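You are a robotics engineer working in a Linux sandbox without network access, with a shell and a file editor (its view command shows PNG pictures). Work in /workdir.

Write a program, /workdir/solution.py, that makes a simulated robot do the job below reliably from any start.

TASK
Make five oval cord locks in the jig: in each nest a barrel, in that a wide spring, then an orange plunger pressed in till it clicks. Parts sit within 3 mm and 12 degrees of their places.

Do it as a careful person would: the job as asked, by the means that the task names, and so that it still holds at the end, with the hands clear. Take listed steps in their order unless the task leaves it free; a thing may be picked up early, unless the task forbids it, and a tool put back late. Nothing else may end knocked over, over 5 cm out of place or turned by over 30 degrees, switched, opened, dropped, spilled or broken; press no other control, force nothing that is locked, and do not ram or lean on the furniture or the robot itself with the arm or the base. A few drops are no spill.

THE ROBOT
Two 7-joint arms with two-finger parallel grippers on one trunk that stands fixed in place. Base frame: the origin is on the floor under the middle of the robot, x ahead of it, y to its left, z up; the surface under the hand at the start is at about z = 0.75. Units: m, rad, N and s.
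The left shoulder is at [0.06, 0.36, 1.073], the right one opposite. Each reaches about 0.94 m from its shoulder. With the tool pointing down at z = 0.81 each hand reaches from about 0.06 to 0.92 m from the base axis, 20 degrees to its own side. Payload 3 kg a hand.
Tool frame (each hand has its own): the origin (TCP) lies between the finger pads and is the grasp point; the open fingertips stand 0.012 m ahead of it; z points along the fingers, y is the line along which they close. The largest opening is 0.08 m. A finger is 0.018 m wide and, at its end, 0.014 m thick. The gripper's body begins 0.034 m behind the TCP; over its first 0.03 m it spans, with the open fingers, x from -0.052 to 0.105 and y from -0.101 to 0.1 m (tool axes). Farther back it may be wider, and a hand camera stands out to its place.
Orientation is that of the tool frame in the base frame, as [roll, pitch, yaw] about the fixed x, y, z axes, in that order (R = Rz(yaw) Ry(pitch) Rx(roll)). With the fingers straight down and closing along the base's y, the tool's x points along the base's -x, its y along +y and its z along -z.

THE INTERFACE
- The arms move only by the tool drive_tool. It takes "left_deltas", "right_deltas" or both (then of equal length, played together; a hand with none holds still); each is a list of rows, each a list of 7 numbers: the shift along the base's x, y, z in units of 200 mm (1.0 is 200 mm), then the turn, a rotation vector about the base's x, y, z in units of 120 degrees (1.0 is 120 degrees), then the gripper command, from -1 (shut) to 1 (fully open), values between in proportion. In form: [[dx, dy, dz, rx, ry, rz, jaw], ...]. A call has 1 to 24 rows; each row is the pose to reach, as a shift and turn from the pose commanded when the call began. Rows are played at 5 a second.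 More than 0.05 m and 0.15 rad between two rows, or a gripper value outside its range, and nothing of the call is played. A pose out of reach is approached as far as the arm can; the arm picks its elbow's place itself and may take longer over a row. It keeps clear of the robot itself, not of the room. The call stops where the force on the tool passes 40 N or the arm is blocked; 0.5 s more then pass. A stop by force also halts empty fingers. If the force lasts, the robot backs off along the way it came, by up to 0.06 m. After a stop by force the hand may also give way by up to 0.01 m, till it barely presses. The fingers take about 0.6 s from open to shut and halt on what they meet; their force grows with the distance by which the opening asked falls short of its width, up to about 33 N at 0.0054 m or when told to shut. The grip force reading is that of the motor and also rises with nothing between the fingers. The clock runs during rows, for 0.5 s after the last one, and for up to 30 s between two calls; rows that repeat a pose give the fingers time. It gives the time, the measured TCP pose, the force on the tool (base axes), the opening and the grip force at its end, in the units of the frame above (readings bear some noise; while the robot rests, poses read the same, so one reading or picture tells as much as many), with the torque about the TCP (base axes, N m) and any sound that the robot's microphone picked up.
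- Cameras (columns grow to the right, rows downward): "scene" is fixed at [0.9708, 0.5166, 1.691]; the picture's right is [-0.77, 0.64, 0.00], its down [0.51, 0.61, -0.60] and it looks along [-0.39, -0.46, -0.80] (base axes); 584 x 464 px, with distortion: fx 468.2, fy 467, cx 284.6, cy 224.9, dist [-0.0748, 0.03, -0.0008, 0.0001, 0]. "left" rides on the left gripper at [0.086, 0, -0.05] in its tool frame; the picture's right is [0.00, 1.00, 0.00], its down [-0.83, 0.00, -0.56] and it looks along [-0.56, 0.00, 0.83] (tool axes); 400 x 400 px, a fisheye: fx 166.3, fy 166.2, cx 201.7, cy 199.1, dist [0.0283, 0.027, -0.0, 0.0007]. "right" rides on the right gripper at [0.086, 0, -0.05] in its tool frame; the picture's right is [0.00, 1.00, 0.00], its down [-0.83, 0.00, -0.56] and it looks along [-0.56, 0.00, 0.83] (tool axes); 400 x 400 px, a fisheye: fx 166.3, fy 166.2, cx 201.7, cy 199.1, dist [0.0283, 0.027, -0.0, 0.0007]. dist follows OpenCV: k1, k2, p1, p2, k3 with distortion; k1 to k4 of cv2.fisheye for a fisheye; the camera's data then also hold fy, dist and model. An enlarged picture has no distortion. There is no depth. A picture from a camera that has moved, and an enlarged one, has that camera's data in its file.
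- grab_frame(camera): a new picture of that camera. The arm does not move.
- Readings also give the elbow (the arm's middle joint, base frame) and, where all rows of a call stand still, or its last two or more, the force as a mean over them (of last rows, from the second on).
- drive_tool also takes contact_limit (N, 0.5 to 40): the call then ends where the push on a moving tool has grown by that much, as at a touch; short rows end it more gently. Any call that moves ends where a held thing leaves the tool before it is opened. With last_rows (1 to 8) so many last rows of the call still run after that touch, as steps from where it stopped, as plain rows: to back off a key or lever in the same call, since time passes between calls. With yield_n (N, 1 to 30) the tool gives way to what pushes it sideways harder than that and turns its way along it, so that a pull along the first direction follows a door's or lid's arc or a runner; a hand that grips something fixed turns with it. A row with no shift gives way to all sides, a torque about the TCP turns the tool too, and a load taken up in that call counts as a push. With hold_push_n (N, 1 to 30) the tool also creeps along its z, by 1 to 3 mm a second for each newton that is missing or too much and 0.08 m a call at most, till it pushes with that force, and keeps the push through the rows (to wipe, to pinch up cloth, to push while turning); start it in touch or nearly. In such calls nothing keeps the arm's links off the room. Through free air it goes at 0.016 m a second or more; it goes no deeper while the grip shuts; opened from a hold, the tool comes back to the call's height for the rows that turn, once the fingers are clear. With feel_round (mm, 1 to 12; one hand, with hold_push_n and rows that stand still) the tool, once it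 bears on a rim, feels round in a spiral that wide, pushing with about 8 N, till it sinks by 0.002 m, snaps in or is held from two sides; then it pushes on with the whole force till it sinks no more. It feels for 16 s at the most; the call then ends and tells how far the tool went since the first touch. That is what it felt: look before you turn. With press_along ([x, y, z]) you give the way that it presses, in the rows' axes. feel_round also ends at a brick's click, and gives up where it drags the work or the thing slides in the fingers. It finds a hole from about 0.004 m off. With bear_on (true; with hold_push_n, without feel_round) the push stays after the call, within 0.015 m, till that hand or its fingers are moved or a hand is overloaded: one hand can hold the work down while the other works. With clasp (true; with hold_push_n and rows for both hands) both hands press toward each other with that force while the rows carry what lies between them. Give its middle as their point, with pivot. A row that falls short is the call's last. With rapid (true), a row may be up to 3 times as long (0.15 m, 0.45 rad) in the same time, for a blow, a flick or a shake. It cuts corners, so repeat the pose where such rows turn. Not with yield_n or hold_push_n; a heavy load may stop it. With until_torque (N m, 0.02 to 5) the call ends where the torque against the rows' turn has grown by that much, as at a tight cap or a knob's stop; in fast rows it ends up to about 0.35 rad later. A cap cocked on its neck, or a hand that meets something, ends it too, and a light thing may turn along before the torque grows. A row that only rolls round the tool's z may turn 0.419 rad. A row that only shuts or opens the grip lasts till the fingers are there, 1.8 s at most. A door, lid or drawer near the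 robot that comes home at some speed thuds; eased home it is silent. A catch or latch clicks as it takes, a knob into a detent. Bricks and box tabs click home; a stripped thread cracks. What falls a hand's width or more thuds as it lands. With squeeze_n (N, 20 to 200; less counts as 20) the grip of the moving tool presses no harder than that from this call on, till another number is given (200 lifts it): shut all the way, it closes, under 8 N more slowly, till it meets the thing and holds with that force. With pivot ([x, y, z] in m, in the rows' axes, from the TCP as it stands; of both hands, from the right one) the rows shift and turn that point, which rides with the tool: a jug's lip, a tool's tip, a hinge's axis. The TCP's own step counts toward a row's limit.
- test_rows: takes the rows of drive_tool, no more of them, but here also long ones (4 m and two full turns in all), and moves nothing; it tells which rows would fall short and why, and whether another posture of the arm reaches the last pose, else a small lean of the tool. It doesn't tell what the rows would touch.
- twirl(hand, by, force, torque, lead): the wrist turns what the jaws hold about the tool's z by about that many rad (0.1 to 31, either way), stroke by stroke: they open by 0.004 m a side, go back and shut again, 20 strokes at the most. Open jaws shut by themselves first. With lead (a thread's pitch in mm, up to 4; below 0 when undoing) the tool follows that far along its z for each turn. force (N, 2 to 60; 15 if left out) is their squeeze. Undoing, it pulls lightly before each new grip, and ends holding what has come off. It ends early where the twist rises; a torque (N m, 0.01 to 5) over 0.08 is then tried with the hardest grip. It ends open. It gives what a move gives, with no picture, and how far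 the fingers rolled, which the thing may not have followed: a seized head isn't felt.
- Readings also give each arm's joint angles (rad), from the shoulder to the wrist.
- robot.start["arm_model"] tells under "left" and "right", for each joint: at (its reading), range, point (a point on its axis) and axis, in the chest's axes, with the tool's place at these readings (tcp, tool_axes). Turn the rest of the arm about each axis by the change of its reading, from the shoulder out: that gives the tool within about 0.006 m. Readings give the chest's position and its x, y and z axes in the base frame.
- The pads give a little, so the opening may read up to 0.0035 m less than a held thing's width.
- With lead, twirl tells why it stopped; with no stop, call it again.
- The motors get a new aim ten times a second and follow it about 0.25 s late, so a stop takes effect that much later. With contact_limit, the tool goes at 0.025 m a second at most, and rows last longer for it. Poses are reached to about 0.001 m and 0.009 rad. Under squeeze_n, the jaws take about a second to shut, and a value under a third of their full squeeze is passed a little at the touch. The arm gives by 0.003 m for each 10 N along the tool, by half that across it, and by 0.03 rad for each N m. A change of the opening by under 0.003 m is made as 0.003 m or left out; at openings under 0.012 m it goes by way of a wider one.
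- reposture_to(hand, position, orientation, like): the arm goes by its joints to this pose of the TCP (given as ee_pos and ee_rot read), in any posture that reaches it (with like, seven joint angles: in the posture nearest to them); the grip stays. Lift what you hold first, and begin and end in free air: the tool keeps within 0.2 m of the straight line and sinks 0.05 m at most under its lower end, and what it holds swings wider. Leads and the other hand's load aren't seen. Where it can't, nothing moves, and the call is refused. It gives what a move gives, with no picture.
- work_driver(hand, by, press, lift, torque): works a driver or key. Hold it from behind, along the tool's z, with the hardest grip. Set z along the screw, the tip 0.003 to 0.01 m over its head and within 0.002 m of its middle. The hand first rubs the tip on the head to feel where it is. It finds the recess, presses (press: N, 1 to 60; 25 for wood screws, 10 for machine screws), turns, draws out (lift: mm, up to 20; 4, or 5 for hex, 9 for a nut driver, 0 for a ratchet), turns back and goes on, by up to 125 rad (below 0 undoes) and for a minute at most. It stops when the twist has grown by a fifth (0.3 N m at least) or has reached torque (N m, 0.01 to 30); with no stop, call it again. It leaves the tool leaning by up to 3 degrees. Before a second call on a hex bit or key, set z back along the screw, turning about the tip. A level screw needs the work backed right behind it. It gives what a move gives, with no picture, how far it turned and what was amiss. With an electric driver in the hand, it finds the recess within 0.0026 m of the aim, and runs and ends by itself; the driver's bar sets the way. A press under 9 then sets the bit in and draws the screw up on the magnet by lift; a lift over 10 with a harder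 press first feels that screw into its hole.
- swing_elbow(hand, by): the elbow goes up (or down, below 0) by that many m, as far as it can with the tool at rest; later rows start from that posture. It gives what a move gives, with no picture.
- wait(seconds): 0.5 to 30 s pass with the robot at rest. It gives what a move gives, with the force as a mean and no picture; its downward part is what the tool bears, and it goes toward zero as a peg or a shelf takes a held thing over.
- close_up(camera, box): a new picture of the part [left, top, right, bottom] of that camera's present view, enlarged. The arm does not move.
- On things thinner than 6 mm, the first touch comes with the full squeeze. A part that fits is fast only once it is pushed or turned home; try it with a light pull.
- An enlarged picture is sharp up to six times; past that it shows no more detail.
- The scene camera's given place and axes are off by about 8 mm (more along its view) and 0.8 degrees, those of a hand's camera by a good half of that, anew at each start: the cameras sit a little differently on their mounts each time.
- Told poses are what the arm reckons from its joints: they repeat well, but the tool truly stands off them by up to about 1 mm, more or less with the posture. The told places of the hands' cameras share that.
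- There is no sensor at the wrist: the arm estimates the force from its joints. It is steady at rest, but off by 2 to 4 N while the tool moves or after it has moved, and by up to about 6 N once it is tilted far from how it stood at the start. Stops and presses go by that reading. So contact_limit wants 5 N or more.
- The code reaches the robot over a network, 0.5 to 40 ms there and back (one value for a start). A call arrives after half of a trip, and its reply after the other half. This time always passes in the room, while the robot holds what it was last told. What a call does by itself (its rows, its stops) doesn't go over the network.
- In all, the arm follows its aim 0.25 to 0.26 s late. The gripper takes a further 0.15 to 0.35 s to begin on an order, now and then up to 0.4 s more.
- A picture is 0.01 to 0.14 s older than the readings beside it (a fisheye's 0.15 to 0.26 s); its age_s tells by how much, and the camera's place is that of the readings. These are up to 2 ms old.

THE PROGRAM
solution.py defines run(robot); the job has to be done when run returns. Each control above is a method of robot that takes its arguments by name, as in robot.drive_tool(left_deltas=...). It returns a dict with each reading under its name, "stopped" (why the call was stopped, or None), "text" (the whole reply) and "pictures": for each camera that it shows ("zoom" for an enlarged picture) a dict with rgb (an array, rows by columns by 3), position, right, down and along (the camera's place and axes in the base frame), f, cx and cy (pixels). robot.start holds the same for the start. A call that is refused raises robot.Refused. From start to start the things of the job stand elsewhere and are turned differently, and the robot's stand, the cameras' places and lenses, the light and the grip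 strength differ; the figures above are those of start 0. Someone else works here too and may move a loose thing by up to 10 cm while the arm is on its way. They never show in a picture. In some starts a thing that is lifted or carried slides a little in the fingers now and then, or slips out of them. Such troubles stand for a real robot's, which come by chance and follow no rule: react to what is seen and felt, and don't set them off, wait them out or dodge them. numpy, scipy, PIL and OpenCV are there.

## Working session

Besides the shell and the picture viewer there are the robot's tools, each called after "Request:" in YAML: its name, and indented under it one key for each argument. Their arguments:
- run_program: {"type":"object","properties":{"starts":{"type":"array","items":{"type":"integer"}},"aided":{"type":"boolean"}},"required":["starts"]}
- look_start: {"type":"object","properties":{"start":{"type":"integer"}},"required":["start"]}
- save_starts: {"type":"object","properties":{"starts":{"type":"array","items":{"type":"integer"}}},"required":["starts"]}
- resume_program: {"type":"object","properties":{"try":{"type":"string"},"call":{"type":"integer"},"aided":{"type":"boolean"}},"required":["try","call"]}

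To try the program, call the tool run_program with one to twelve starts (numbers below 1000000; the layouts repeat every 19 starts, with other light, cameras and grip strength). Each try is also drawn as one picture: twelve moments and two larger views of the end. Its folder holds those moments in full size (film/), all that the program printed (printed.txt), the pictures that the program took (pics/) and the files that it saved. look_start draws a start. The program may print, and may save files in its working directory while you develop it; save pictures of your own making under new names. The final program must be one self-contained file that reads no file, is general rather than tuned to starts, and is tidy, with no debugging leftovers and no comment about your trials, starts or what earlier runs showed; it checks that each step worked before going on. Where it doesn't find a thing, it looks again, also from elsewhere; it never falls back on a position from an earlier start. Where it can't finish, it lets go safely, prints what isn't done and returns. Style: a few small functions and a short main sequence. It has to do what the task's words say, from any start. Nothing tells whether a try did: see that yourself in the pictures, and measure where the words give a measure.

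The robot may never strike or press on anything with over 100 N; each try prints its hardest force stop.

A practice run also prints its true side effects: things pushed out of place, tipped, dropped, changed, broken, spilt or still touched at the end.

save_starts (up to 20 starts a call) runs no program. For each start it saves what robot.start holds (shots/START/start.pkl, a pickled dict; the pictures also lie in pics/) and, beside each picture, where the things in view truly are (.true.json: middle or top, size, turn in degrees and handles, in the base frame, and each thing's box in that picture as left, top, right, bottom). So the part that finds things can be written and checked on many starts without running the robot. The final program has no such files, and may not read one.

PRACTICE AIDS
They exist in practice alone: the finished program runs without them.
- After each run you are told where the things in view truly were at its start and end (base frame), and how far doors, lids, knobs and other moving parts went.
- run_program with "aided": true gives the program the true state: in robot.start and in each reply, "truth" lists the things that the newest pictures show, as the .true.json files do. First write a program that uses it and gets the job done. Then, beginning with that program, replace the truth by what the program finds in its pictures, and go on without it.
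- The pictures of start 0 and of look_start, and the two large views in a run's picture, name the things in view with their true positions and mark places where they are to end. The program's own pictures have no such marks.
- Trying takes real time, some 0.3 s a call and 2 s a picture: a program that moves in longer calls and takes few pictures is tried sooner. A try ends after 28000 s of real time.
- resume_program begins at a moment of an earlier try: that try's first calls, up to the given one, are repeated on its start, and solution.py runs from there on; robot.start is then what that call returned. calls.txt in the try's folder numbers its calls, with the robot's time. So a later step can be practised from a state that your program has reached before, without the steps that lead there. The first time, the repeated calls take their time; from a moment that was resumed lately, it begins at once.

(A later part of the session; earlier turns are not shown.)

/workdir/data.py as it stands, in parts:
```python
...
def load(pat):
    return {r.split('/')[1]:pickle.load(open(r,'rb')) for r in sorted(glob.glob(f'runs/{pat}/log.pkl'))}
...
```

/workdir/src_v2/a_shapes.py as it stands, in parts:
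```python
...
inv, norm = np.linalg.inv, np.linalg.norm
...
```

View /workdir/runs/016_start0/film.png

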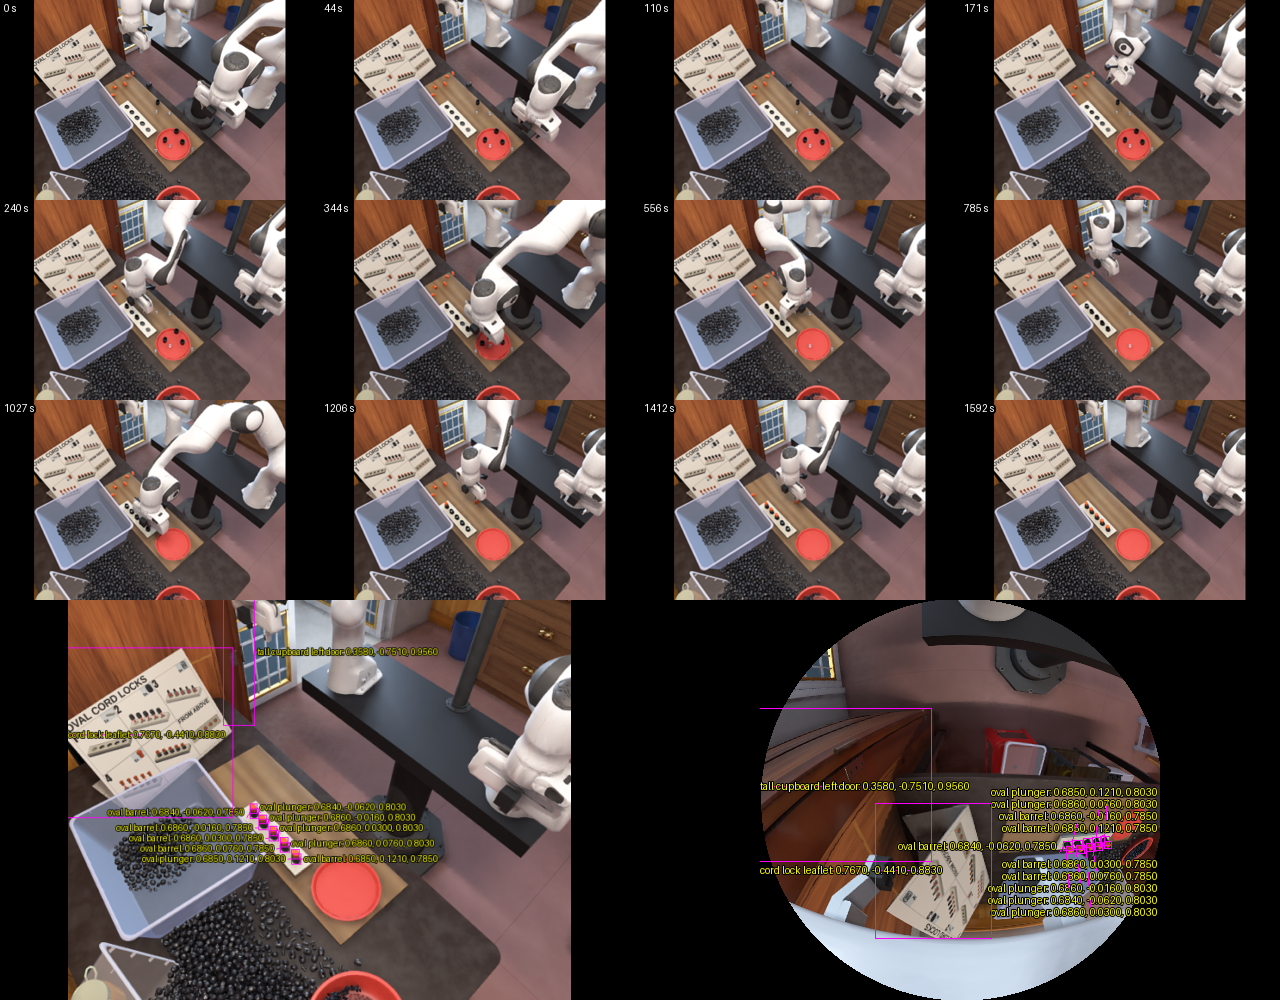

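View /workdir/runs/016_start0/film/06_556s.png

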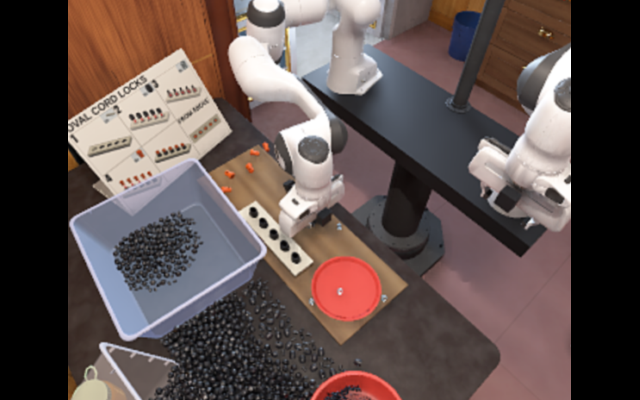

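```bash
cd /workdir; cat x1.py; python - <<'E'
import pickle,json,glob
S=pickle.load(open('shots/0/start.pkl','rb'))
print(S.keys()); print(S['arm_model']['right'])
for n in (0,16):
  for f in glob.glob(f'shots/{n}/pics/*true.json'):
    for t in (lambda d:d if isinstance(d,list) else d.get('things',d))(json.load(open(f))):
        if 'cupboard' in t['name']: print(n,f[-25:],t)
E
```

```text
np.set_printoptions(precision=2, suppress=True, linewidth=200)
def run(robot):
    bench = Bench()
    arms = right, left = Arm(robot, "right", bench), Arm(robot, "left", bench)
    right.other, left.other = left, right
    bench.lay_out(pose((735,-70,780.7)))
    F=open('log.txt','w')
    def q(tag): print(tag,right.reading['time_s'],np.array(right.reading['right_joint angles']),np.array(right.reading['right_elbow']),file=F,flush=True)
    rng=np.random.default_rng(0)
    for k in range(10):
        for j in range(2):
            t=tool_pose((rng.uniform(560,740),rng.uniform(-300,0),900),rng.uniform(-60,160),rng.uniform(-40,40))
            try: right.travel(t)
            except Mishap as m: print(m,file=F)
            q('work')
        if k>=5:
            right.reading=robot.swing_elbow(hand='right',by=0.2); q('swing'); print(right.reading['text'][:200].replace('\n',' '),file=F)
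        way=right.route(right.tool,right.home)
        for i in range(0,len(way)-1,4):
            right.play(way[i:i+5]); q('   ')
        right.parked=True
        way=right.route(right.tool,tool_pose((590,-50,950)))
        for i in range(0,len(way)-1,4):
            right.play(way[i:i+5]); q('      ')
dict_keys(['stopped', 'text', 'time_s', 'left_ee_pos', 'left_ee_rot', 'left_contact_force', 'left_wrist_torque', 'left_grip_width', 'left_grip_force', 'left_joint angles', 'left_elbow', 'right_ee_pos', 'right_ee_rot', 'right_contact_force', 'right_wrist_torque', 'right_grip_width', 'right_grip_force', 'right_joint angles', 'right_elbow', 'chest position', 'chest axes', 'pictures', 'arm_model'])
{'at': [0.28274, -0.12427, 0.09966, 2.28673, 0.01484, 0.97896, 0.37367], 'range': [[-2.86234, 2.86234], [-1.72788, 1.72788], [-2.86234, 2.86234], [0.10472, 3.03687], [-2.86234, 2.86234], [-0.57596, 3.12414], [-3.64774, 2.07694]], 'point': [[0.06, -0.36, 0.0], [0.06, -0.36, 0.0], [0.0224, -0.3709, 0.3136], [0.0983, -0.3403, 0.3237], [0.4374, -0.2062, 0.1778], [0.4374, -0.2062, 0.1778], [0.5193, -0.1741, 0.0708]], 'axis': [[0.0, 0.0, 1.0], [-0.2789, 0.9603, 0.0], [-0.119, -0.0346, 0.9923], [-0.3724, 0.928, -0.0123], [0.7725, 0.3026, -0.5583], [-0.3647, 0.9311, 0.0], [-0.0004, -0.0001, -1.0]], 'slides': [False, False, False, False, False, False, False], 'tcp': [0.5193, -0.1741, -0.0292], 'tool_axes': [[-1.0, 0.0003, 0.0004], [0.0003, 1.0, -0.0001], [-0.0004, -0.0001, -1.0]]}
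```

```bash
cd /workdir && grep -l swing runs/*/log.txt; f=$(grep -l swing runs/*/log.txt | tail -1); cut -c1-170 $f | head -150
```

```text
runs/011_start3/log.txt
work 8.0 [-0.01  0.68  0.1   1.54  0.48  1.36  0.76] [ 0.32 -0.35  1.27]
work 14.8 [ 0.03  0.72  0.49  1.65 -0.11  0.64 -0.82] [ 0.32 -0.31  1.26]
    16.6 [-0.04  0.48  0.47  1.95 -0.06  0.55 -0.68] [ 0.27 -0.33  1.32]
    18.1 [-0.13  0.04  0.44  2.37  0.1   0.56 -0.51] [ 0.15 -0.34  1.39]
    19.6 [-0.2  -0.37  0.33  2.64  0.2   0.78 -0.4 ] [ 0.03 -0.33  1.4 ]
    21.1 [-0.39 -0.71  0.19  2.77  0.14  1.08 -0.31] [-0.07 -0.29  1.37]
    22.2 [-0.39 -0.7   0.19  2.76  0.14  1.08 -0.31] [-0.07 -0.29  1.37]
       23.8 [-0.31 -0.57  0.33  2.71  0.2   1.   -0.15] [-0.03 -0.3   1.38]
       25.3 [-0.27 -0.19  0.58  2.46  0.14  0.85  0.21] [ 0.08 -0.32  1.4 ]
       27.6 [-0.17  0.29  0.69  2.07 -0.24  0.85  0.65] [ 0.22 -0.33  1.36]
       28.9 [-0.07  0.41  0.65  1.94 -0.32  0.9   0.74] [ 0.25 -0.32  1.34]
work 36.4 [ 0.24  0.8   0.59  1.5  -1.13  1.38 -0.88] [ 0.32 -0.25  1.24]
work 39.9 [-0.28  0.64  0.58  1.73 -0.93  1.1  -1.  ] [ 0.31 -0.38  1.29]
    41.7 [-0.36  0.51  0.61  1.87 -0.77  1.1  -0.87] [ 0.28 -0.39  1.32]
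    43.2 [-0.54  0.18  0.65  2.16 -0.38  1.03 -0.71] [ 0.19 -0.38  1.37]
    44.7 [-0.65 -0.23  0.63  2.45  0.06  1.   -0.66] [ 0.08 -0.32  1.4 ]
    46.2 [-0.62 -0.65  0.46  2.7   0.29  1.08 -0.51] [-0.02 -0.25  1.37]
    47.5 [-0.62 -0.75  0.42  2.75  0.31  1.12 -0.46] [-0.05 -0.24  1.36]
       49.1 [-0.58 -0.64  0.59  2.69  0.39  1.05 -0.3 ] [-0.03 -0.25  1.37]
       51.4 [-0.65 -0.29  0.96  2.47  0.31  0.87  0.08] [ 0.07 -0.28  1.39]
       52.9 [-0.44  0.41  0.99  2.05 -0.44  0.91  0.79] [ 0.24 -0.37  1.35]
       55.0 [-0.31  0.51  0.92  1.93 -0.5   0.94  0.85] [ 0.27 -0.36  1.32]
work 58.1 [-0.25  0.85  0.77  1.47 -0.58  1.17  0.53] [ 0.34 -0.37  1.24]
work 62.7 [-1.2   0.69  1.32  2.33 -0.73  0.73 -0.9 ] [ 0.21 -0.53  1.3 ]
    65.0 [-1.43  0.58  1.49  2.46 -0.68  0.69 -0.72] [ 0.17 -0.53  1.33]
    66.5 [-2.    0.58  1.98  2.63 -0.66  0.79 -0.3 ] [ 0.07 -0.52  1.36]
    68.1 [-2.36  0.78  2.29  2.72 -0.64  1.05  0.08] [-0.03 -0.53  1.34]
    69.6 [-2.48  0.96  2.37  2.72 -0.64  1.28  0.36] [-0.08 -0.54  1.3 ]
    70.5 [-2.45  0.97  2.35  2.71 -0.65  1.3   0.37] [-0.08 -0.55  1.3 ]
       72.1 [-2.27  0.78  2.33  2.67 -0.59  1.14  0.5 ] [-0.01 -0.54  1.34]
       74.4 [-1.85  0.3   2.17  2.47 -0.32  0.87  0.55] [ 0.11 -0.42  1.39]
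       76.6 [-1.79 -0.36  2.24  2.06  0.37  0.88  0.24] [ 0.16 -0.22  1.35]
       78.7 [-1.83 -0.48  2.29  1.93  0.45  0.93  0.24] [ 0.17 -0.19  1.33]
work 86.6 [-2.47 -1.03  2.3   1.18  0.88  1.87 -2.93] [ 0.33 -0.22  1.19]
work 91.1 [-1.84 -1.1   1.93  1.6   0.94  1.23 -1.67] [ 0.21 -0.1   1.19]
    92.7 [-1.71 -1.02  1.83  1.84  0.95  1.22 -1.56] [ 0.18 -0.09  1.22]
    94.2 [-1.45 -0.94  1.55  2.22  0.96  1.24 -1.32] [ 0.11 -0.1   1.26]
    95.7 [-1.28 -1.03  1.22  2.5   0.93  1.36 -1.11] [ 0.06 -0.09  1.26]
    97.2 [-1.28 -1.19  0.92  2.69  0.84  1.48 -0.93] [ 0.04 -0.08  1.24]
    98.3 [-1.28 -1.19  0.93  2.69  0.84  1.48 -0.93] [ 0.04 -0.08  1.24]
       99.9 [-1.22 -1.2   1.06  2.62  0.95  1.49 -0.76] [ 0.03 -0.07  1.22]
       101.6 [-1.23 -1.19  1.32  2.37  1.13  1.46 -0.49] [ 0.04 -0.06  1.21]
       103.1 [-1.41 -1.21  1.55  1.97  1.23  1.45 -0.22] [ 0.09 -0.06  1.19]
       104.4 [-1.47 -1.22  1.6   1.86  1.24  1.44 -0.15] [ 0.11 -0.05  1.18]
work 108.4 [-1.57 -1.22  1.74  1.76  1.01  1.48 -1.06] [ 0.14 -0.06  1.17]
work 113.2 [-1.62 -1.1   1.91  1.73  1.    1.03 -2.53] [ 0.15 -0.07  1.19]
    114.7 [-1.54 -1.07  1.82  1.86  1.    1.09 -2.36] [ 0.13 -0.07  1.21]
    116.3 [-1.41 -1.04  1.65  2.08  1.    1.2  -2.02] [ 0.1  -0.07  1.23]
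    117.8 [-1.3  -1.05  1.46  2.29  1.    1.3  -1.72] [ 0.07 -0.08  1.24]
    119.5 [-1.24 -1.11  1.26  2.47  0.98  1.4  -1.43] [ 0.04 -0.08  1.24]
    121.0 [-1.26 -1.2   1.07  2.62  0.95  1.49 -1.16] [ 0.04 -0.07  1.22]
    122.5 [-1.35 -1.26  0.95  2.68  0.89  1.55 -0.98] [ 0.06 -0.06  1.21]
    123.4 [-1.35 -1.27  0.95  2.68  0.89  1.55 -0.98] [ 0.06 -0.07  1.21]
       125.0 [-1.28 -1.3   1.08  2.61  1.01  1.57 -0.82] [ 0.04 -0.06  1.2 ]
       126.5 [-1.27 -1.3   1.31  2.36  1.19  1.56 -0.52] [ 0.05 -0.05  1.18]
       128.0 [-1.41 -1.32  1.5   1.98  1.32  1.54 -0.25] [ 0.09 -0.05  1.16]
       129.3 [-1.47 -1.32  1.54  1.85  1.33  1.53 -0.18] [ 0.11 -0.05  1.15]
work 133.7 [-1.79 -1.35  1.67  1.73  1.14  1.44 -1.55] [ 0.21 -0.08  1.14]
work 138.3 [-1.49 -1.42  1.64  1.8   1.43  1.3   0.03] [ 0.12 -0.04  1.12]
swing 140.5 [-2.2  -0.52  2.71  1.9   0.15  0.64  0.63] [ 0.22 -0.2   1.31]
time_s: 140.5 left_ee_pos: [0.3798, 0.4211, 1.05] left_ee_rot: [3.142, 0.002, 3.142] left_contact_force: [0.7, 0.5, -0.2] left_wrist_torque: [-0.18, 0.09, -0.15] left_gri
    142.1 [-2.01 -0.36  2.49  2.14  0.23  0.61  0.48] [ 0.18 -0.23  1.35]
    143.7 [-2.01  0.13  2.33  2.49 -0.22  0.67  0.58] [ 0.12 -0.37  1.39]
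    145.2 [-2.29  0.64  2.37  2.68 -0.54  0.97  0.53] [ 0.01 -0.51  1.36]
    146.7 [-2.47  0.96  2.37  2.72 -0.64  1.29  0.37] [-0.08 -0.54  1.3 ]
    147.7 [-2.47  0.96  2.36  2.72 -0.64  1.29  0.36] [-0.08 -0.55  1.3 ]
       150.0 [-2.29  0.77  2.35  2.68 -0.57  1.13  0.48] [-0.01 -0.53  1.34]
       151.7 [-1.9   0.27  2.22  2.46 -0.28  0.87  0.53] [ 0.11 -0.42  1.39]
       153.2 [-1.82 -0.35  2.28  2.06  0.35  0.88  0.26] [ 0.16 -0.22  1.35]
       155.3 [-1.89 -0.46  2.35  1.93  0.41  0.92  0.26] [ 0.17 -0.2   1.33]
work 161.6 [-1.88 -0.53  2.45  1.96 -0.03  0.84 -1.32] [ 0.17 -0.17  1.31]
work 166.7 [-2.56 -1.06  2.34  1.09  0.53  1.72 -0.38] [ 0.35 -0.24  1.18]
swing 168.1 [-2.81 -0.92  2.81  1.1   0.17  1.64 -0.21] [ 0.35 -0.29  1.2 ]
time_s: 168.1 left_ee_pos: [0.3799, 0.4204, 1.0503] left_ee_rot: [3.14, 0.0, 3.142] left_contact_force: [-1.4, -0.8, 0.3] left_wrist_torque: [0.0, -0.08, -0.11] left_grip
    170.4 [-2.48 -0.64  2.45  1.65  0.32  1.4  -0.32] [ 0.28 -0.25  1.29]
    172.0 [-2.12  0.13  2.13  2.34 -0.15  1.07  0.01] [ 0.12 -0.4   1.39]
    173.7 [-2.46  0.98  2.35  2.72 -0.65  1.3   0.37] [-0.08 -0.55  1.3 ]
    175.5 [-2.46  0.97  2.35  2.72 -0.65  1.3   0.38] [-0.08 -0.55  1.3 ]
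       177.1 [-2.28  0.78  2.33  2.67 -0.59  1.14  0.5 ] [-0.01 -0.54  1.34]
       179.4 [-1.86  0.29  2.18  2.46 -0.3   0.87  0.54] [ 0.11 -0.42  1.39]
       181.7 [-1.81 -0.36  2.26  2.06  0.36  0.89  0.25] [ 0.16 -0.22  1.35]
       183.7 [-1.85 -0.48  2.31  1.93  0.44  0.93  0.24] [ 0.17 -0.19  1.33]
work 187.1 [-2.35 -1.02  2.42  1.1   0.81  1.82  0.27] [ 0.31 -0.18  1.18]
work 190.8 [-1.8  -0.76  1.97  2.08  0.85  0.84  0.38] [ 0.19 -0.14  1.28]
swing 192.3 [-2.27 -0.4   2.48  2.13  0.26  0.64  0.76] [ 0.22 -0.25  1.34]
time_s: 192.3 left_ee_pos: [0.38, 0.4209, 1.0503] left_ee_rot: [3.142, 0.0, 3.142] left_contact_force: [-0.3, -0.7, 0.5] left_wrist_torque: [-0.03, 0.09, -0.08] left_grip
    194.0 [-2.14 -0.15  2.31  2.35  0.1   0.62  0.65] [ 0.17 -0.31  1.38]
    195.7 [-2.34  0.5   2.34  2.63 -0.47  0.89  0.58] [ 0.03 -0.47  1.38]
    197.3 [-2.46  0.98  2.35  2.72 -0.65  1.29  0.38] [-0.08 -0.55  1.3 ]
    198.2 [-2.45  0.98  2.35  2.72 -0.66  1.29  0.38] [-0.08 -0.55  1.3 ]
       199.8 [-2.27  0.78  2.33  2.67 -0.6   1.14  0.5 ] [-0.01 -0.54  1.34]
       201.3 [-1.83  0.3   2.16  2.46 -0.32  0.88  0.55] [ 0.11 -0.42  1.39]
       203.6 [-1.8  -0.35  2.25  2.06  0.36  0.88  0.25] [ 0.16 -0.22  1.35]
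       204.9 [-1.84 -0.48  2.3   1.93  0.44  0.93  0.24] [ 0.17 -0.19  1.33]
work 209.0 [-1.58 -0.72  2.13  2.25  0.47  0.13  0.62] [ 0.13 -0.12  1.28]
work 215.1 [-1.97 -0.79  1.88  2.14  1.51  1.3  -2.25] [ 0.23 -0.17  1.28]
swing 216.8 [-2.6  -0.35  2.63  2.16  1.11  0.84 -2.15] [ 0.23 -0.3   1.35]
time_s: 216.8 left_ee_pos: [0.3797, 0.4208, 1.0502] left_ee_rot: [3.142, 0.0, 3.142] left_contact_force: [0.5, 0.2, -0.1] left_wrist_torque: [-0.04, 0.07, -0.18] left_gri
    218.4 [-2.29 -0.2   2.35  2.35  1.06  0.67 -1.94] [ 0.18 -0.31  1.37]
    219.9 [-2.42  0.28  2.4   2.69  0.07  0.43 -0.82] [ 0.07 -0.42  1.39]
    221.4 [-2.53  0.67  2.41  2.75 -0.51  0.85 -0.01] [-0.03 -0.49  1.36]
    222.9 [-2.46  0.97  2.35  2.72 -0.65  1.29  0.37] [-0.08 -0.55  1.3 ]
    223.9 [-2.46  0.97  2.36  2.72 -0.65  1.29  0.37] [-0.08 -0.55  1.3 ]
       226.2 [-2.28  0.78  2.34  2.68 -0.59  1.13  0.49] [-0.01 -0.54  1.34]
       227.9 [-1.88  0.29  2.2   2.47 -0.31  0.87  0.55] [ 0.11 -0.42  1.39]
       229.6 [-1.81 -0.35  2.27  2.06  0.35  0.88  0.26] [ 0.16 -0.22  1.35]
       231.7 [-1.86 -0.48  2.32  1.93  0.44  0.93  0.25] [ 0.17 -0.19  1.33]
work 235.4 [-2.05 -0.76  2.46  1.57  0.47  1.09 -0.59] [ 0.23 -0.15  1.26]
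work 240.6 [-2.07 -0.79  2.46  1.54  0.51  0.96 -2.34] [ 0.23 -0.15  1.25]
swing 241.7 [-2.27 -0.71  2.73  1.55  0.27  0.91 -2.21] [ 0.25 -0.18  1.26]
time_s: 241.7 left_ee_pos: [0.3798, 0.4208, 1.05] left_ee_rot: [3.142, 0.0, 3.142] left_contact_force: [0.6, 0.1, -0.1] left_wrist_torque: [-0.15, 0.08, -0.1] left_grip_w
    243.3 [-2.1  -0.62  2.53  1.74  0.38  0.89 -2.08] [ 0.22 -0.18  1.29]
    244.8 [-1.85 -0.42  2.24  2.05  0.39  0.86 -1.72] [ 0.17 -0.21  1.34]
    246.5 [-1.55 -0.1   1.89  2.32  0.09  0.81 -1.15] [ 0.14 -0.3   1.39]
    248.1 [-1.88  0.43  2.11  2.5  -0.48  0.94 -0.37] [ 0.1  -0.47  1.38]
    249.7 [-2.25  0.69  2.32  2.65 -0.56  1.08  0.02] [ 0.01 -0.52  1.35]
    251.2 [-2.46  0.97  2.36  2.72 -0.64  1.29  0.37] [-0.08 -0.55  1.3 ]
    252.3 [-2.47  0.97  2.36  2.72 -0.65  1.29  0.37] [-0.08 -0.55  1.3 ]
       253.9 [-2.28  0.77  2.34  2.68 -0.59  1.14  0.49] [-0.01 -0.53  1.34]
       255.4 [-1.87  0.28  2.2   2.46 -0.3   0.87  0.54] [ 0.11 -0.42  1.39]
       257.7 [-1.81 -0.35  2.26  2.07  0.35  0.87  0.25] [ 0.16 -0.22  1.35]
       259.8 [-1.85 -0.47  2.32  1.93  0.43  0.92  0.25] [ 0.17 -0.19  1.33]
```

```bash
cd /workdir && grep -h ' grip \|REPOST' runs/016_start0/log.txt | cut -c1-90 | head -50; grep -h PLAN runs/016_start0/log.txt | cut -c1-150|head -8; python - <<'E'
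import pickle,glob
for r in ('016_start0','016_start16'):
    L=pickle.load(open(f'runs/{r}/log.pkl','rb'))
    seen={}
    for l in L:
        for t in l['truth']:
            if not any(k in t['name'] for k in ('barrel','spring','plunger')): seen.setdefault(t['name'],t)
    for t in seen.values(): print(r,str(t)[:330])
E
```

```text
 169.5   grip 0.0 -> 23.8 [ 0.4  0.5  0.2  2.4 -2.1  0.7 -0.4]
 188.5   grip 29.8 -> 29.5 [ 0.5  0.9  0.1  2.   0.6 -0.6 -0.3]
 218.3   grip 0.0 -> 24.8 [ 1.   0.7 -0.3  2.   0.5  0.6 -1.6]
 235.6   grip 30.8 -> 30.6 [ 1.1  1.1 -0.7  1.4  0.7  0.8  0.3]
 277.5   grip 0.0 -> 24.8 [ 0.8  0.8 -0.6  1.9  0.5  0.7  1.9]
 295.2   grip 30.8 -> 30.6 [ 0.6  0.7 -0.2  1.8  0.2  0.5  0.3]
 457.4   grip 0.0 -> 24.1 [ 0.6  0.7 -0.3  1.9  0.3  0.5  0.5]
 475.1   grip 30.1 -> 29.9 [ 0.7  0.9 -0.1  1.5  0.1  0.7  0.2]
 503.8   grip 0.0 -> 23.8 [ 0.2  0.5 -0.   2.3  0.4  0.2 -0.7]
 521.6   grip 29.8 -> 29.5 [ 0.5  0.8 -0.1  1.8  0.2  0.4 -0.2]
 556.0   grip 0.0 -> 10.8 [ 2.9 -1.5 -1.8  1.6 -1.6  1.4 -0.3]
 571.4   grip 16.8 -> 16.9 [ 2.7 -1.4 -1.8  1.5 -1.4  1.3  1.1]
 580.0    REPOSTURE
 797.1    REPOSTURE
 887.2   grip 0.0 -> 10.8 [ 1.4  0.8 -0.8  2.2  0.9  0.6  1.5]
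 904.2   grip 16.8 -> 16.9 [ 1.   0.9 -0.5  1.5  0.6  0.7  0.3]
 932.8   grip 0.0 -> 11.2 [ 0.7  0.9 -0.5  1.7  0.6  0.6 -0.3]
 949.7   grip 17.2 -> 17.3 [ 1.   0.9 -0.6  1.6  0.5  0.7  0.2]
 975.7   grip 0.0 -> 10.4 [ 1.   0.9 -0.9  1.9  0.9  0.8  1.4]
 992.3   grip 16.4 -> 16.6 [ 0.9  0.9 -0.6  1.7  0.6  0.8  0.1]
1019.7   grip 0.0 -> 10.8 [ 1.1  0.8 -0.9  2.2  1.   0.7  1.5]
1037.5   grip 16.8 -> 16.9 [ 0.9  0.8 -0.6  1.8  0.6  0.7  0. ]
1075.6   grip 0.0 -> 28.4 [ 0.4  0.5 -0.3  2.4 -1.6 -0.1 -1.3]
1090.2   grip 33.0 -> 33.1 [ 0.3  0.6  0.4  2.2  0.1  0.1 -1.3]
1118.5   grip 0.0 -> 18.7 [ 1.1  0.7 -0.4  2.1 -2.2  0.5 -0.2]
1137.7   grip 24.7 -> 24.8 [ 0.9  0.8 -0.4  2.   0.4 -0.   0.1]
1182.6   grip 0.0 -> 18.7 [ 0.5  0.5 -0.2  2.4  0.3  0.3 -2.3]
1196.4   grip 24.7 -> 24.8 [ 1.1  0.7 -0.4  2.   0.7  0.5  0.1]
1222.0   grip 0.0 -> 19.1 [ 1.6  1.  -1.   2.1 -1.1 -0.2 -1. ]
1241.6   grip 25.1 -> 24.8 [ 1.4  1.2 -0.9  1.8  0.9  0.1  0.4]
1285.2   grip 0.0 -> 27.4 [ 0.9  0.9 -0.7  1.9  0.7  0.8 -0.5]
1299.0   grip 33.4 -> 33.1 [ 1.1  0.7 -0.4  2.   0.6  0.6 -1.3]
1325.8   grip 0.0 -> 19.1 [ 1.6  1.  -0.9  2.2 -0.5 -0.2 -1.5]
1345.5   grip 25.1 -> 25.2 [ 1.5  1.3 -1.   1.7  0.9  0.2  0.5]
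1388.2   grip 0.0 -> 18.7 [ 0.9  0.7 -0.6  2.2  0.7  0.5 -1.6]
1402.0   grip 24.7 -> 24.8 [ 1.5  0.9 -0.8  1.9  0.8  0.8  0.2]
1427.4   grip 0.0 -> 18.7 [ 1.6  1.  -0.9  2.3 -0.4 -0.2 -1.6]
1446.9   grip 24.7 -> 24.8 [ 1.3  1.2 -0.7  1.6  1.1  0.  -0.1]
1489.2   grip 0.0 -> 19.1 [ 1.1  1.1 -0.8  1.9  1.2  0.2 -0.1]
1503.8   grip 25.1 -> 25.2 [ 0.8  0.8 -0.3  1.8  0.7  1.1 -2.8]
1533.4   grip 0.0 -> 19.1 [ 1.6  0.9 -0.8  2.1 -0.2  0.3 -1.4]
1552.6   grip 24.7 -> 24.8 [ 1.5  1.5 -1.1  1.4  0.8  0.4  0.7]
 154.0 PLAN barrel (480,-122) tilt 92 cpu 1.3 right yaw 171 lean -45 -> [684.3 -62.5 786.4] yaw 90 tilt 0 yaw 12 lean 47 held [ 5.9  0.  13.7]
 205.2 PLAN barrel (532,20) tilt 1 cpu 1.6 right yaw 111 lean 5 -> [684.5  29.5 786.4] yaw 90 tilt 0 yaw -0 lean 5 held [ 0.3 -0.  10. ]
 263.5 PLAN barrel (656,218) tilt 0 cpu 1.5 left yaw 115 lean 5 -> [684.6 121.5 786.4] yaw 90 tilt 0 yaw -0 lean 5 held [2.4 0.  9. ]
 446.8 PLAN barrel (677,222) tilt 0 cpu 1.7 left yaw 27 lean 5 -> [684.4 -16.5 786.4] yaw 90 tilt 0 yaw -15 lean 5 held [-5.7 -0.  10. ]
 493.1 PLAN barrel (599,282) tilt 0 cpu 1.5 left yaw -29 lean 10 -> [684.5  75.5 786.4] yaw 90 tilt 0 yaw -30 lean 10 held [1.7 0.  9.9]
 545.3 PLAN spring (576,60) tilt 1 cpu 1.3 right yaw 92 lean 0 -> [685.1 -61.5 801.5] yaw 90 tilt 0 yaw -0 lean 1 held [-0.  0. 13.]
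 875.3 PLAN spring (528,113) tilt 1 cpu 1.3 left yaw 88 lean 5 -> [686.  -16.7 801.6] yaw 91 tilt 0 yaw 1 lean 6 held [ 0.  0. 13.]
 922.4 PLAN spring (724,227) tilt 1 cpu 1.1 left yaw -6 lean 5 -> [686.   30.1 801.1] yaw -121 tilt 0 yaw -1 lean 5 held [ 6.  0. 13.]
016_start0 {'name': 'nest jig', 'centre': [0.685, 0.03, 0.77], 'size': [0.25, 0.06, 0.022], 'yaw': -90.0, 'tilt': 0, 'foot_top_z': [0.759, 0.781]}
016_start0 {'name': 'cord lock board', 'centre': [0.625, 0.03, 0.759], 'size': [0.64, 0.23, 0.018], 'yaw': -90.0, 'tilt': 0, 'foot_top_z': [0.75, 0.767]}
016_start0 {'name': 'cord lock leaflet', 'centre': [0.767, -0.441, 0.883], 'size': [0.42, 0.193, 0.265], 'yaw': -166.0, 'tilt': 0, 'foot_top_z': [0.75, 1.015]}
016_start16 {'name': 'nest jig', 'centre': [0.635, 0.08, 0.77], 'size': [0.25, 0.06, 0.022], 'yaw': -90.0, 'tilt': 0, 'foot_top_z': [0.759, 0.781]}
016_start16 {'name': 'cord lock board', 'centre': [0.575, 0.08, 0.759], 'size': [0.64, 0.23, 0.018], 'yaw': -90.0, 'tilt': 0, 'foot_top_z': [0.75, 0.767]}
016_start16 {'name': 'cord lock leaflet', 'centre': [0.715, -0.39, 0.883], 'size': [0.42, 0.193, 0.265], 'yaw': -165.0, 'tilt': 0, 'foot_top_z': [0.75, 1.015]}
016_start16 {'name': 'frosted stock box', 'centre': [0.866, -0.028, 0.82], 'size': [0.374, 0.349, 0.14], 'yaw': -93.0, 'tilt': 0, 'foot_top_z': [0.75, 0.89]}
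```

```bash
cd /workdir && grep -rl cupboard shots start0 --include=*.json | head -5; python - <<'E'
import pickle,glob,json
seen={}
for f in glob.glob('shots/*/**/*true.json',recursive=True)+glob.glob('runs/*/**/*true.json',recursive=True):
    d=json.load(open(f))
    for t in (d if isinstance(d,list) else next(v for v in d.values() if isinstance(v,list))):
        seen.setdefault(t['name'],(f,t))
for f,t in seen.values(): print(f,str(t)[:260])
for r in sorted(glob.glob('runs/01[46]*/log.pkl')):
    L=pickle.load(open(r,'rb'))
    for l in L:
        for t in l['truth']:
            if t['name'] not in seen: seen[t['name']]=(r,t); print(r,str(t)[:400])
E
ls runs/016_start0/pics | head -5; ls runs/016_start0/pics | wc -l; head -5 runs/016_start0/calls.txt
```

```text
shots/3/pics/000_scene.true.json {'name': 'oval barrel', 'centre': [0.531, 0.161, 0.76], 'size': [0.026, 0.021, 0.029], 'yaw': -83.0, 'tilt': 87, 'foot_top_z': [0.747, 0.774], 'box': [93, 331, 112, 352]}
shots/3/pics/000_scene.true.json {'name': 'wide spring', 'centre': [0.574, 0.067, 0.766], 'size': [0.012, 0.011, 0.015], 'yaw': 108.0, 'tilt': 0, 'foot_top_z': [0.759, 0.774], 'box': [165, 317, 173, 329]}
shots/3/pics/000_scene.true.json {'name': 'oval plunger', 'centre': [0.578, -0.314, 0.766], 'size': [0.02, 0.016, 0.028], 'yaw': 145.0, 'tilt': 85, 'foot_top_z': [0.756, 0.777], 'box': [397, 306, 417, 321]}
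shots/3/pics/000_scene.true.json {'name': 'cord lock barrel', 'centre': [0.786, 0.302, 0.758], 'size': [0.015, 0.016, 0.017], 'yaw': -149.0, 'tilt': 88, 'foot_top_z': [0.748, 0.767], 'box': [53, 276, 64, 284]}
shots/8/pics/000_scene.true.json {'name': 'cord lock plunger', 'centre': [0.728, 0.133, 0.754], 'size': [0.009, 0.009, 0.012], 'yaw': 30.0, 'tilt': 86, 'foot_top_z': [0.747, 0.76], 'box': [336, 379, 343, 384]}
shots/5/pics/000_scene.true.json {'name': 'cord lock leaflet', 'centre': [0.784, -0.544, 0.883], 'size': [0.42, 0.193, 0.265], 'yaw': -166.0, 'tilt': 0, 'foot_top_z': [0.75, 1.015], 'box': [364, 83, 563, 264]}
shots/17/pics/000_scene.true.json {'name': 'cord lock board', 'centre': [0.675, 0.03, 0.759], 'size': [0.64, 0.23, 0.018], 'yaw': -90.0, 'tilt': 0, 'foot_top_z': [0.75, 0.767], 'box': [154, 184, 428, 428]}
shots/9/pics/000_scene.true.json {'name': 'nest jig', 'centre': [0.685, -0.02, 0.77], 'size': [0.25, 0.06, 0.022], 'yaw': -90.0, 'tilt': 0, 'foot_top_z': [0.759, 0.781], 'box': [198, 230, 293, 310]}
runs/014_start11/log.pkl {'name': 'frosted stock box', 'centre': [0.966, -0.228, 0.82], 'size': [0.374, 0.349, 0.14], 'yaw': -93.0, 'tilt': 0, 'foot_top_z': [0.75, 0.89]}
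000_left.json
000_left.png
000_right.json
000_right.png
000_scene.json
404
1 3.2 s drive_tool
2 6.3 s drive_tool
3 6.4 s close_up
4 10.7 s drive_tool
5 10.7 s close_up
```

```bash
cd /workdir && cat > c1.py <<'E'
import pickle,cv2,numpy as np,sys
out=[]
for n,jig in ((0,(685,30)),(16,(635,80))):
    S=pickle.load(open(f'shots/{n}/start.pkl','rb'))
    row=[]
    for cam in ('scene','right'):
        P=S['pictures'][cam];R=np.array([P['right'],P['down'],P['along']]);c=np.array(P['position'])*1e3
        k=640/P['rgb'].shape[0]
        im=cv2.resize(P['rgb'][...,::-1],None,fx=k,fy=k,interpolation=cv2.INTER_CUBIC)
        im=np.uint8(255*(im/255)**.6)
        def pr(p):
            s=R@(np.array(p)-c)
            if cam=='scene':
                x=s[:2]/s[2];r=x@x
                if s[2]<0 or r>1: return None
                x=x*(1+P['dist'][0]*r+P['dist'][1]*r*r)
            else:
                a=np.arccos(s[2]/np.linalg.norm(s));x=s[:2]/np.linalg.norm(s[:2])*a*np.polyval([*P['dist'][::-1],1],a*a)
            return tuple(((x*P['f']+[P['cx'],P['cy']])*k).astype(int).tolist())
        for dy,col in ((-600,(0,255,0)),(-650,(0,255,255)),(-700,(255,255,0))):
            for z in range(0,1500,50):
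                q=pr((jig[0]-327,jig[1]+dy,z))
                if q: cv2.circle(im,q,1,col,-1)
            for x in range(-228,400,20):
                q=pr((jig[0]+x,jig[1]+dy,750))
                if q: cv2.circle(im,q,1,col,-1)
        row.append(im)
    out.append(np.hstack(row))
w=max(o.shape[1] for o in out)
cv2.imwrite('pics/a.png',np.vstack([np.pad(o,((0,0),(0,w-o.shape[1]),(0,0))) for o in out]))
E
python c1.py
```

```text
(no output)
```

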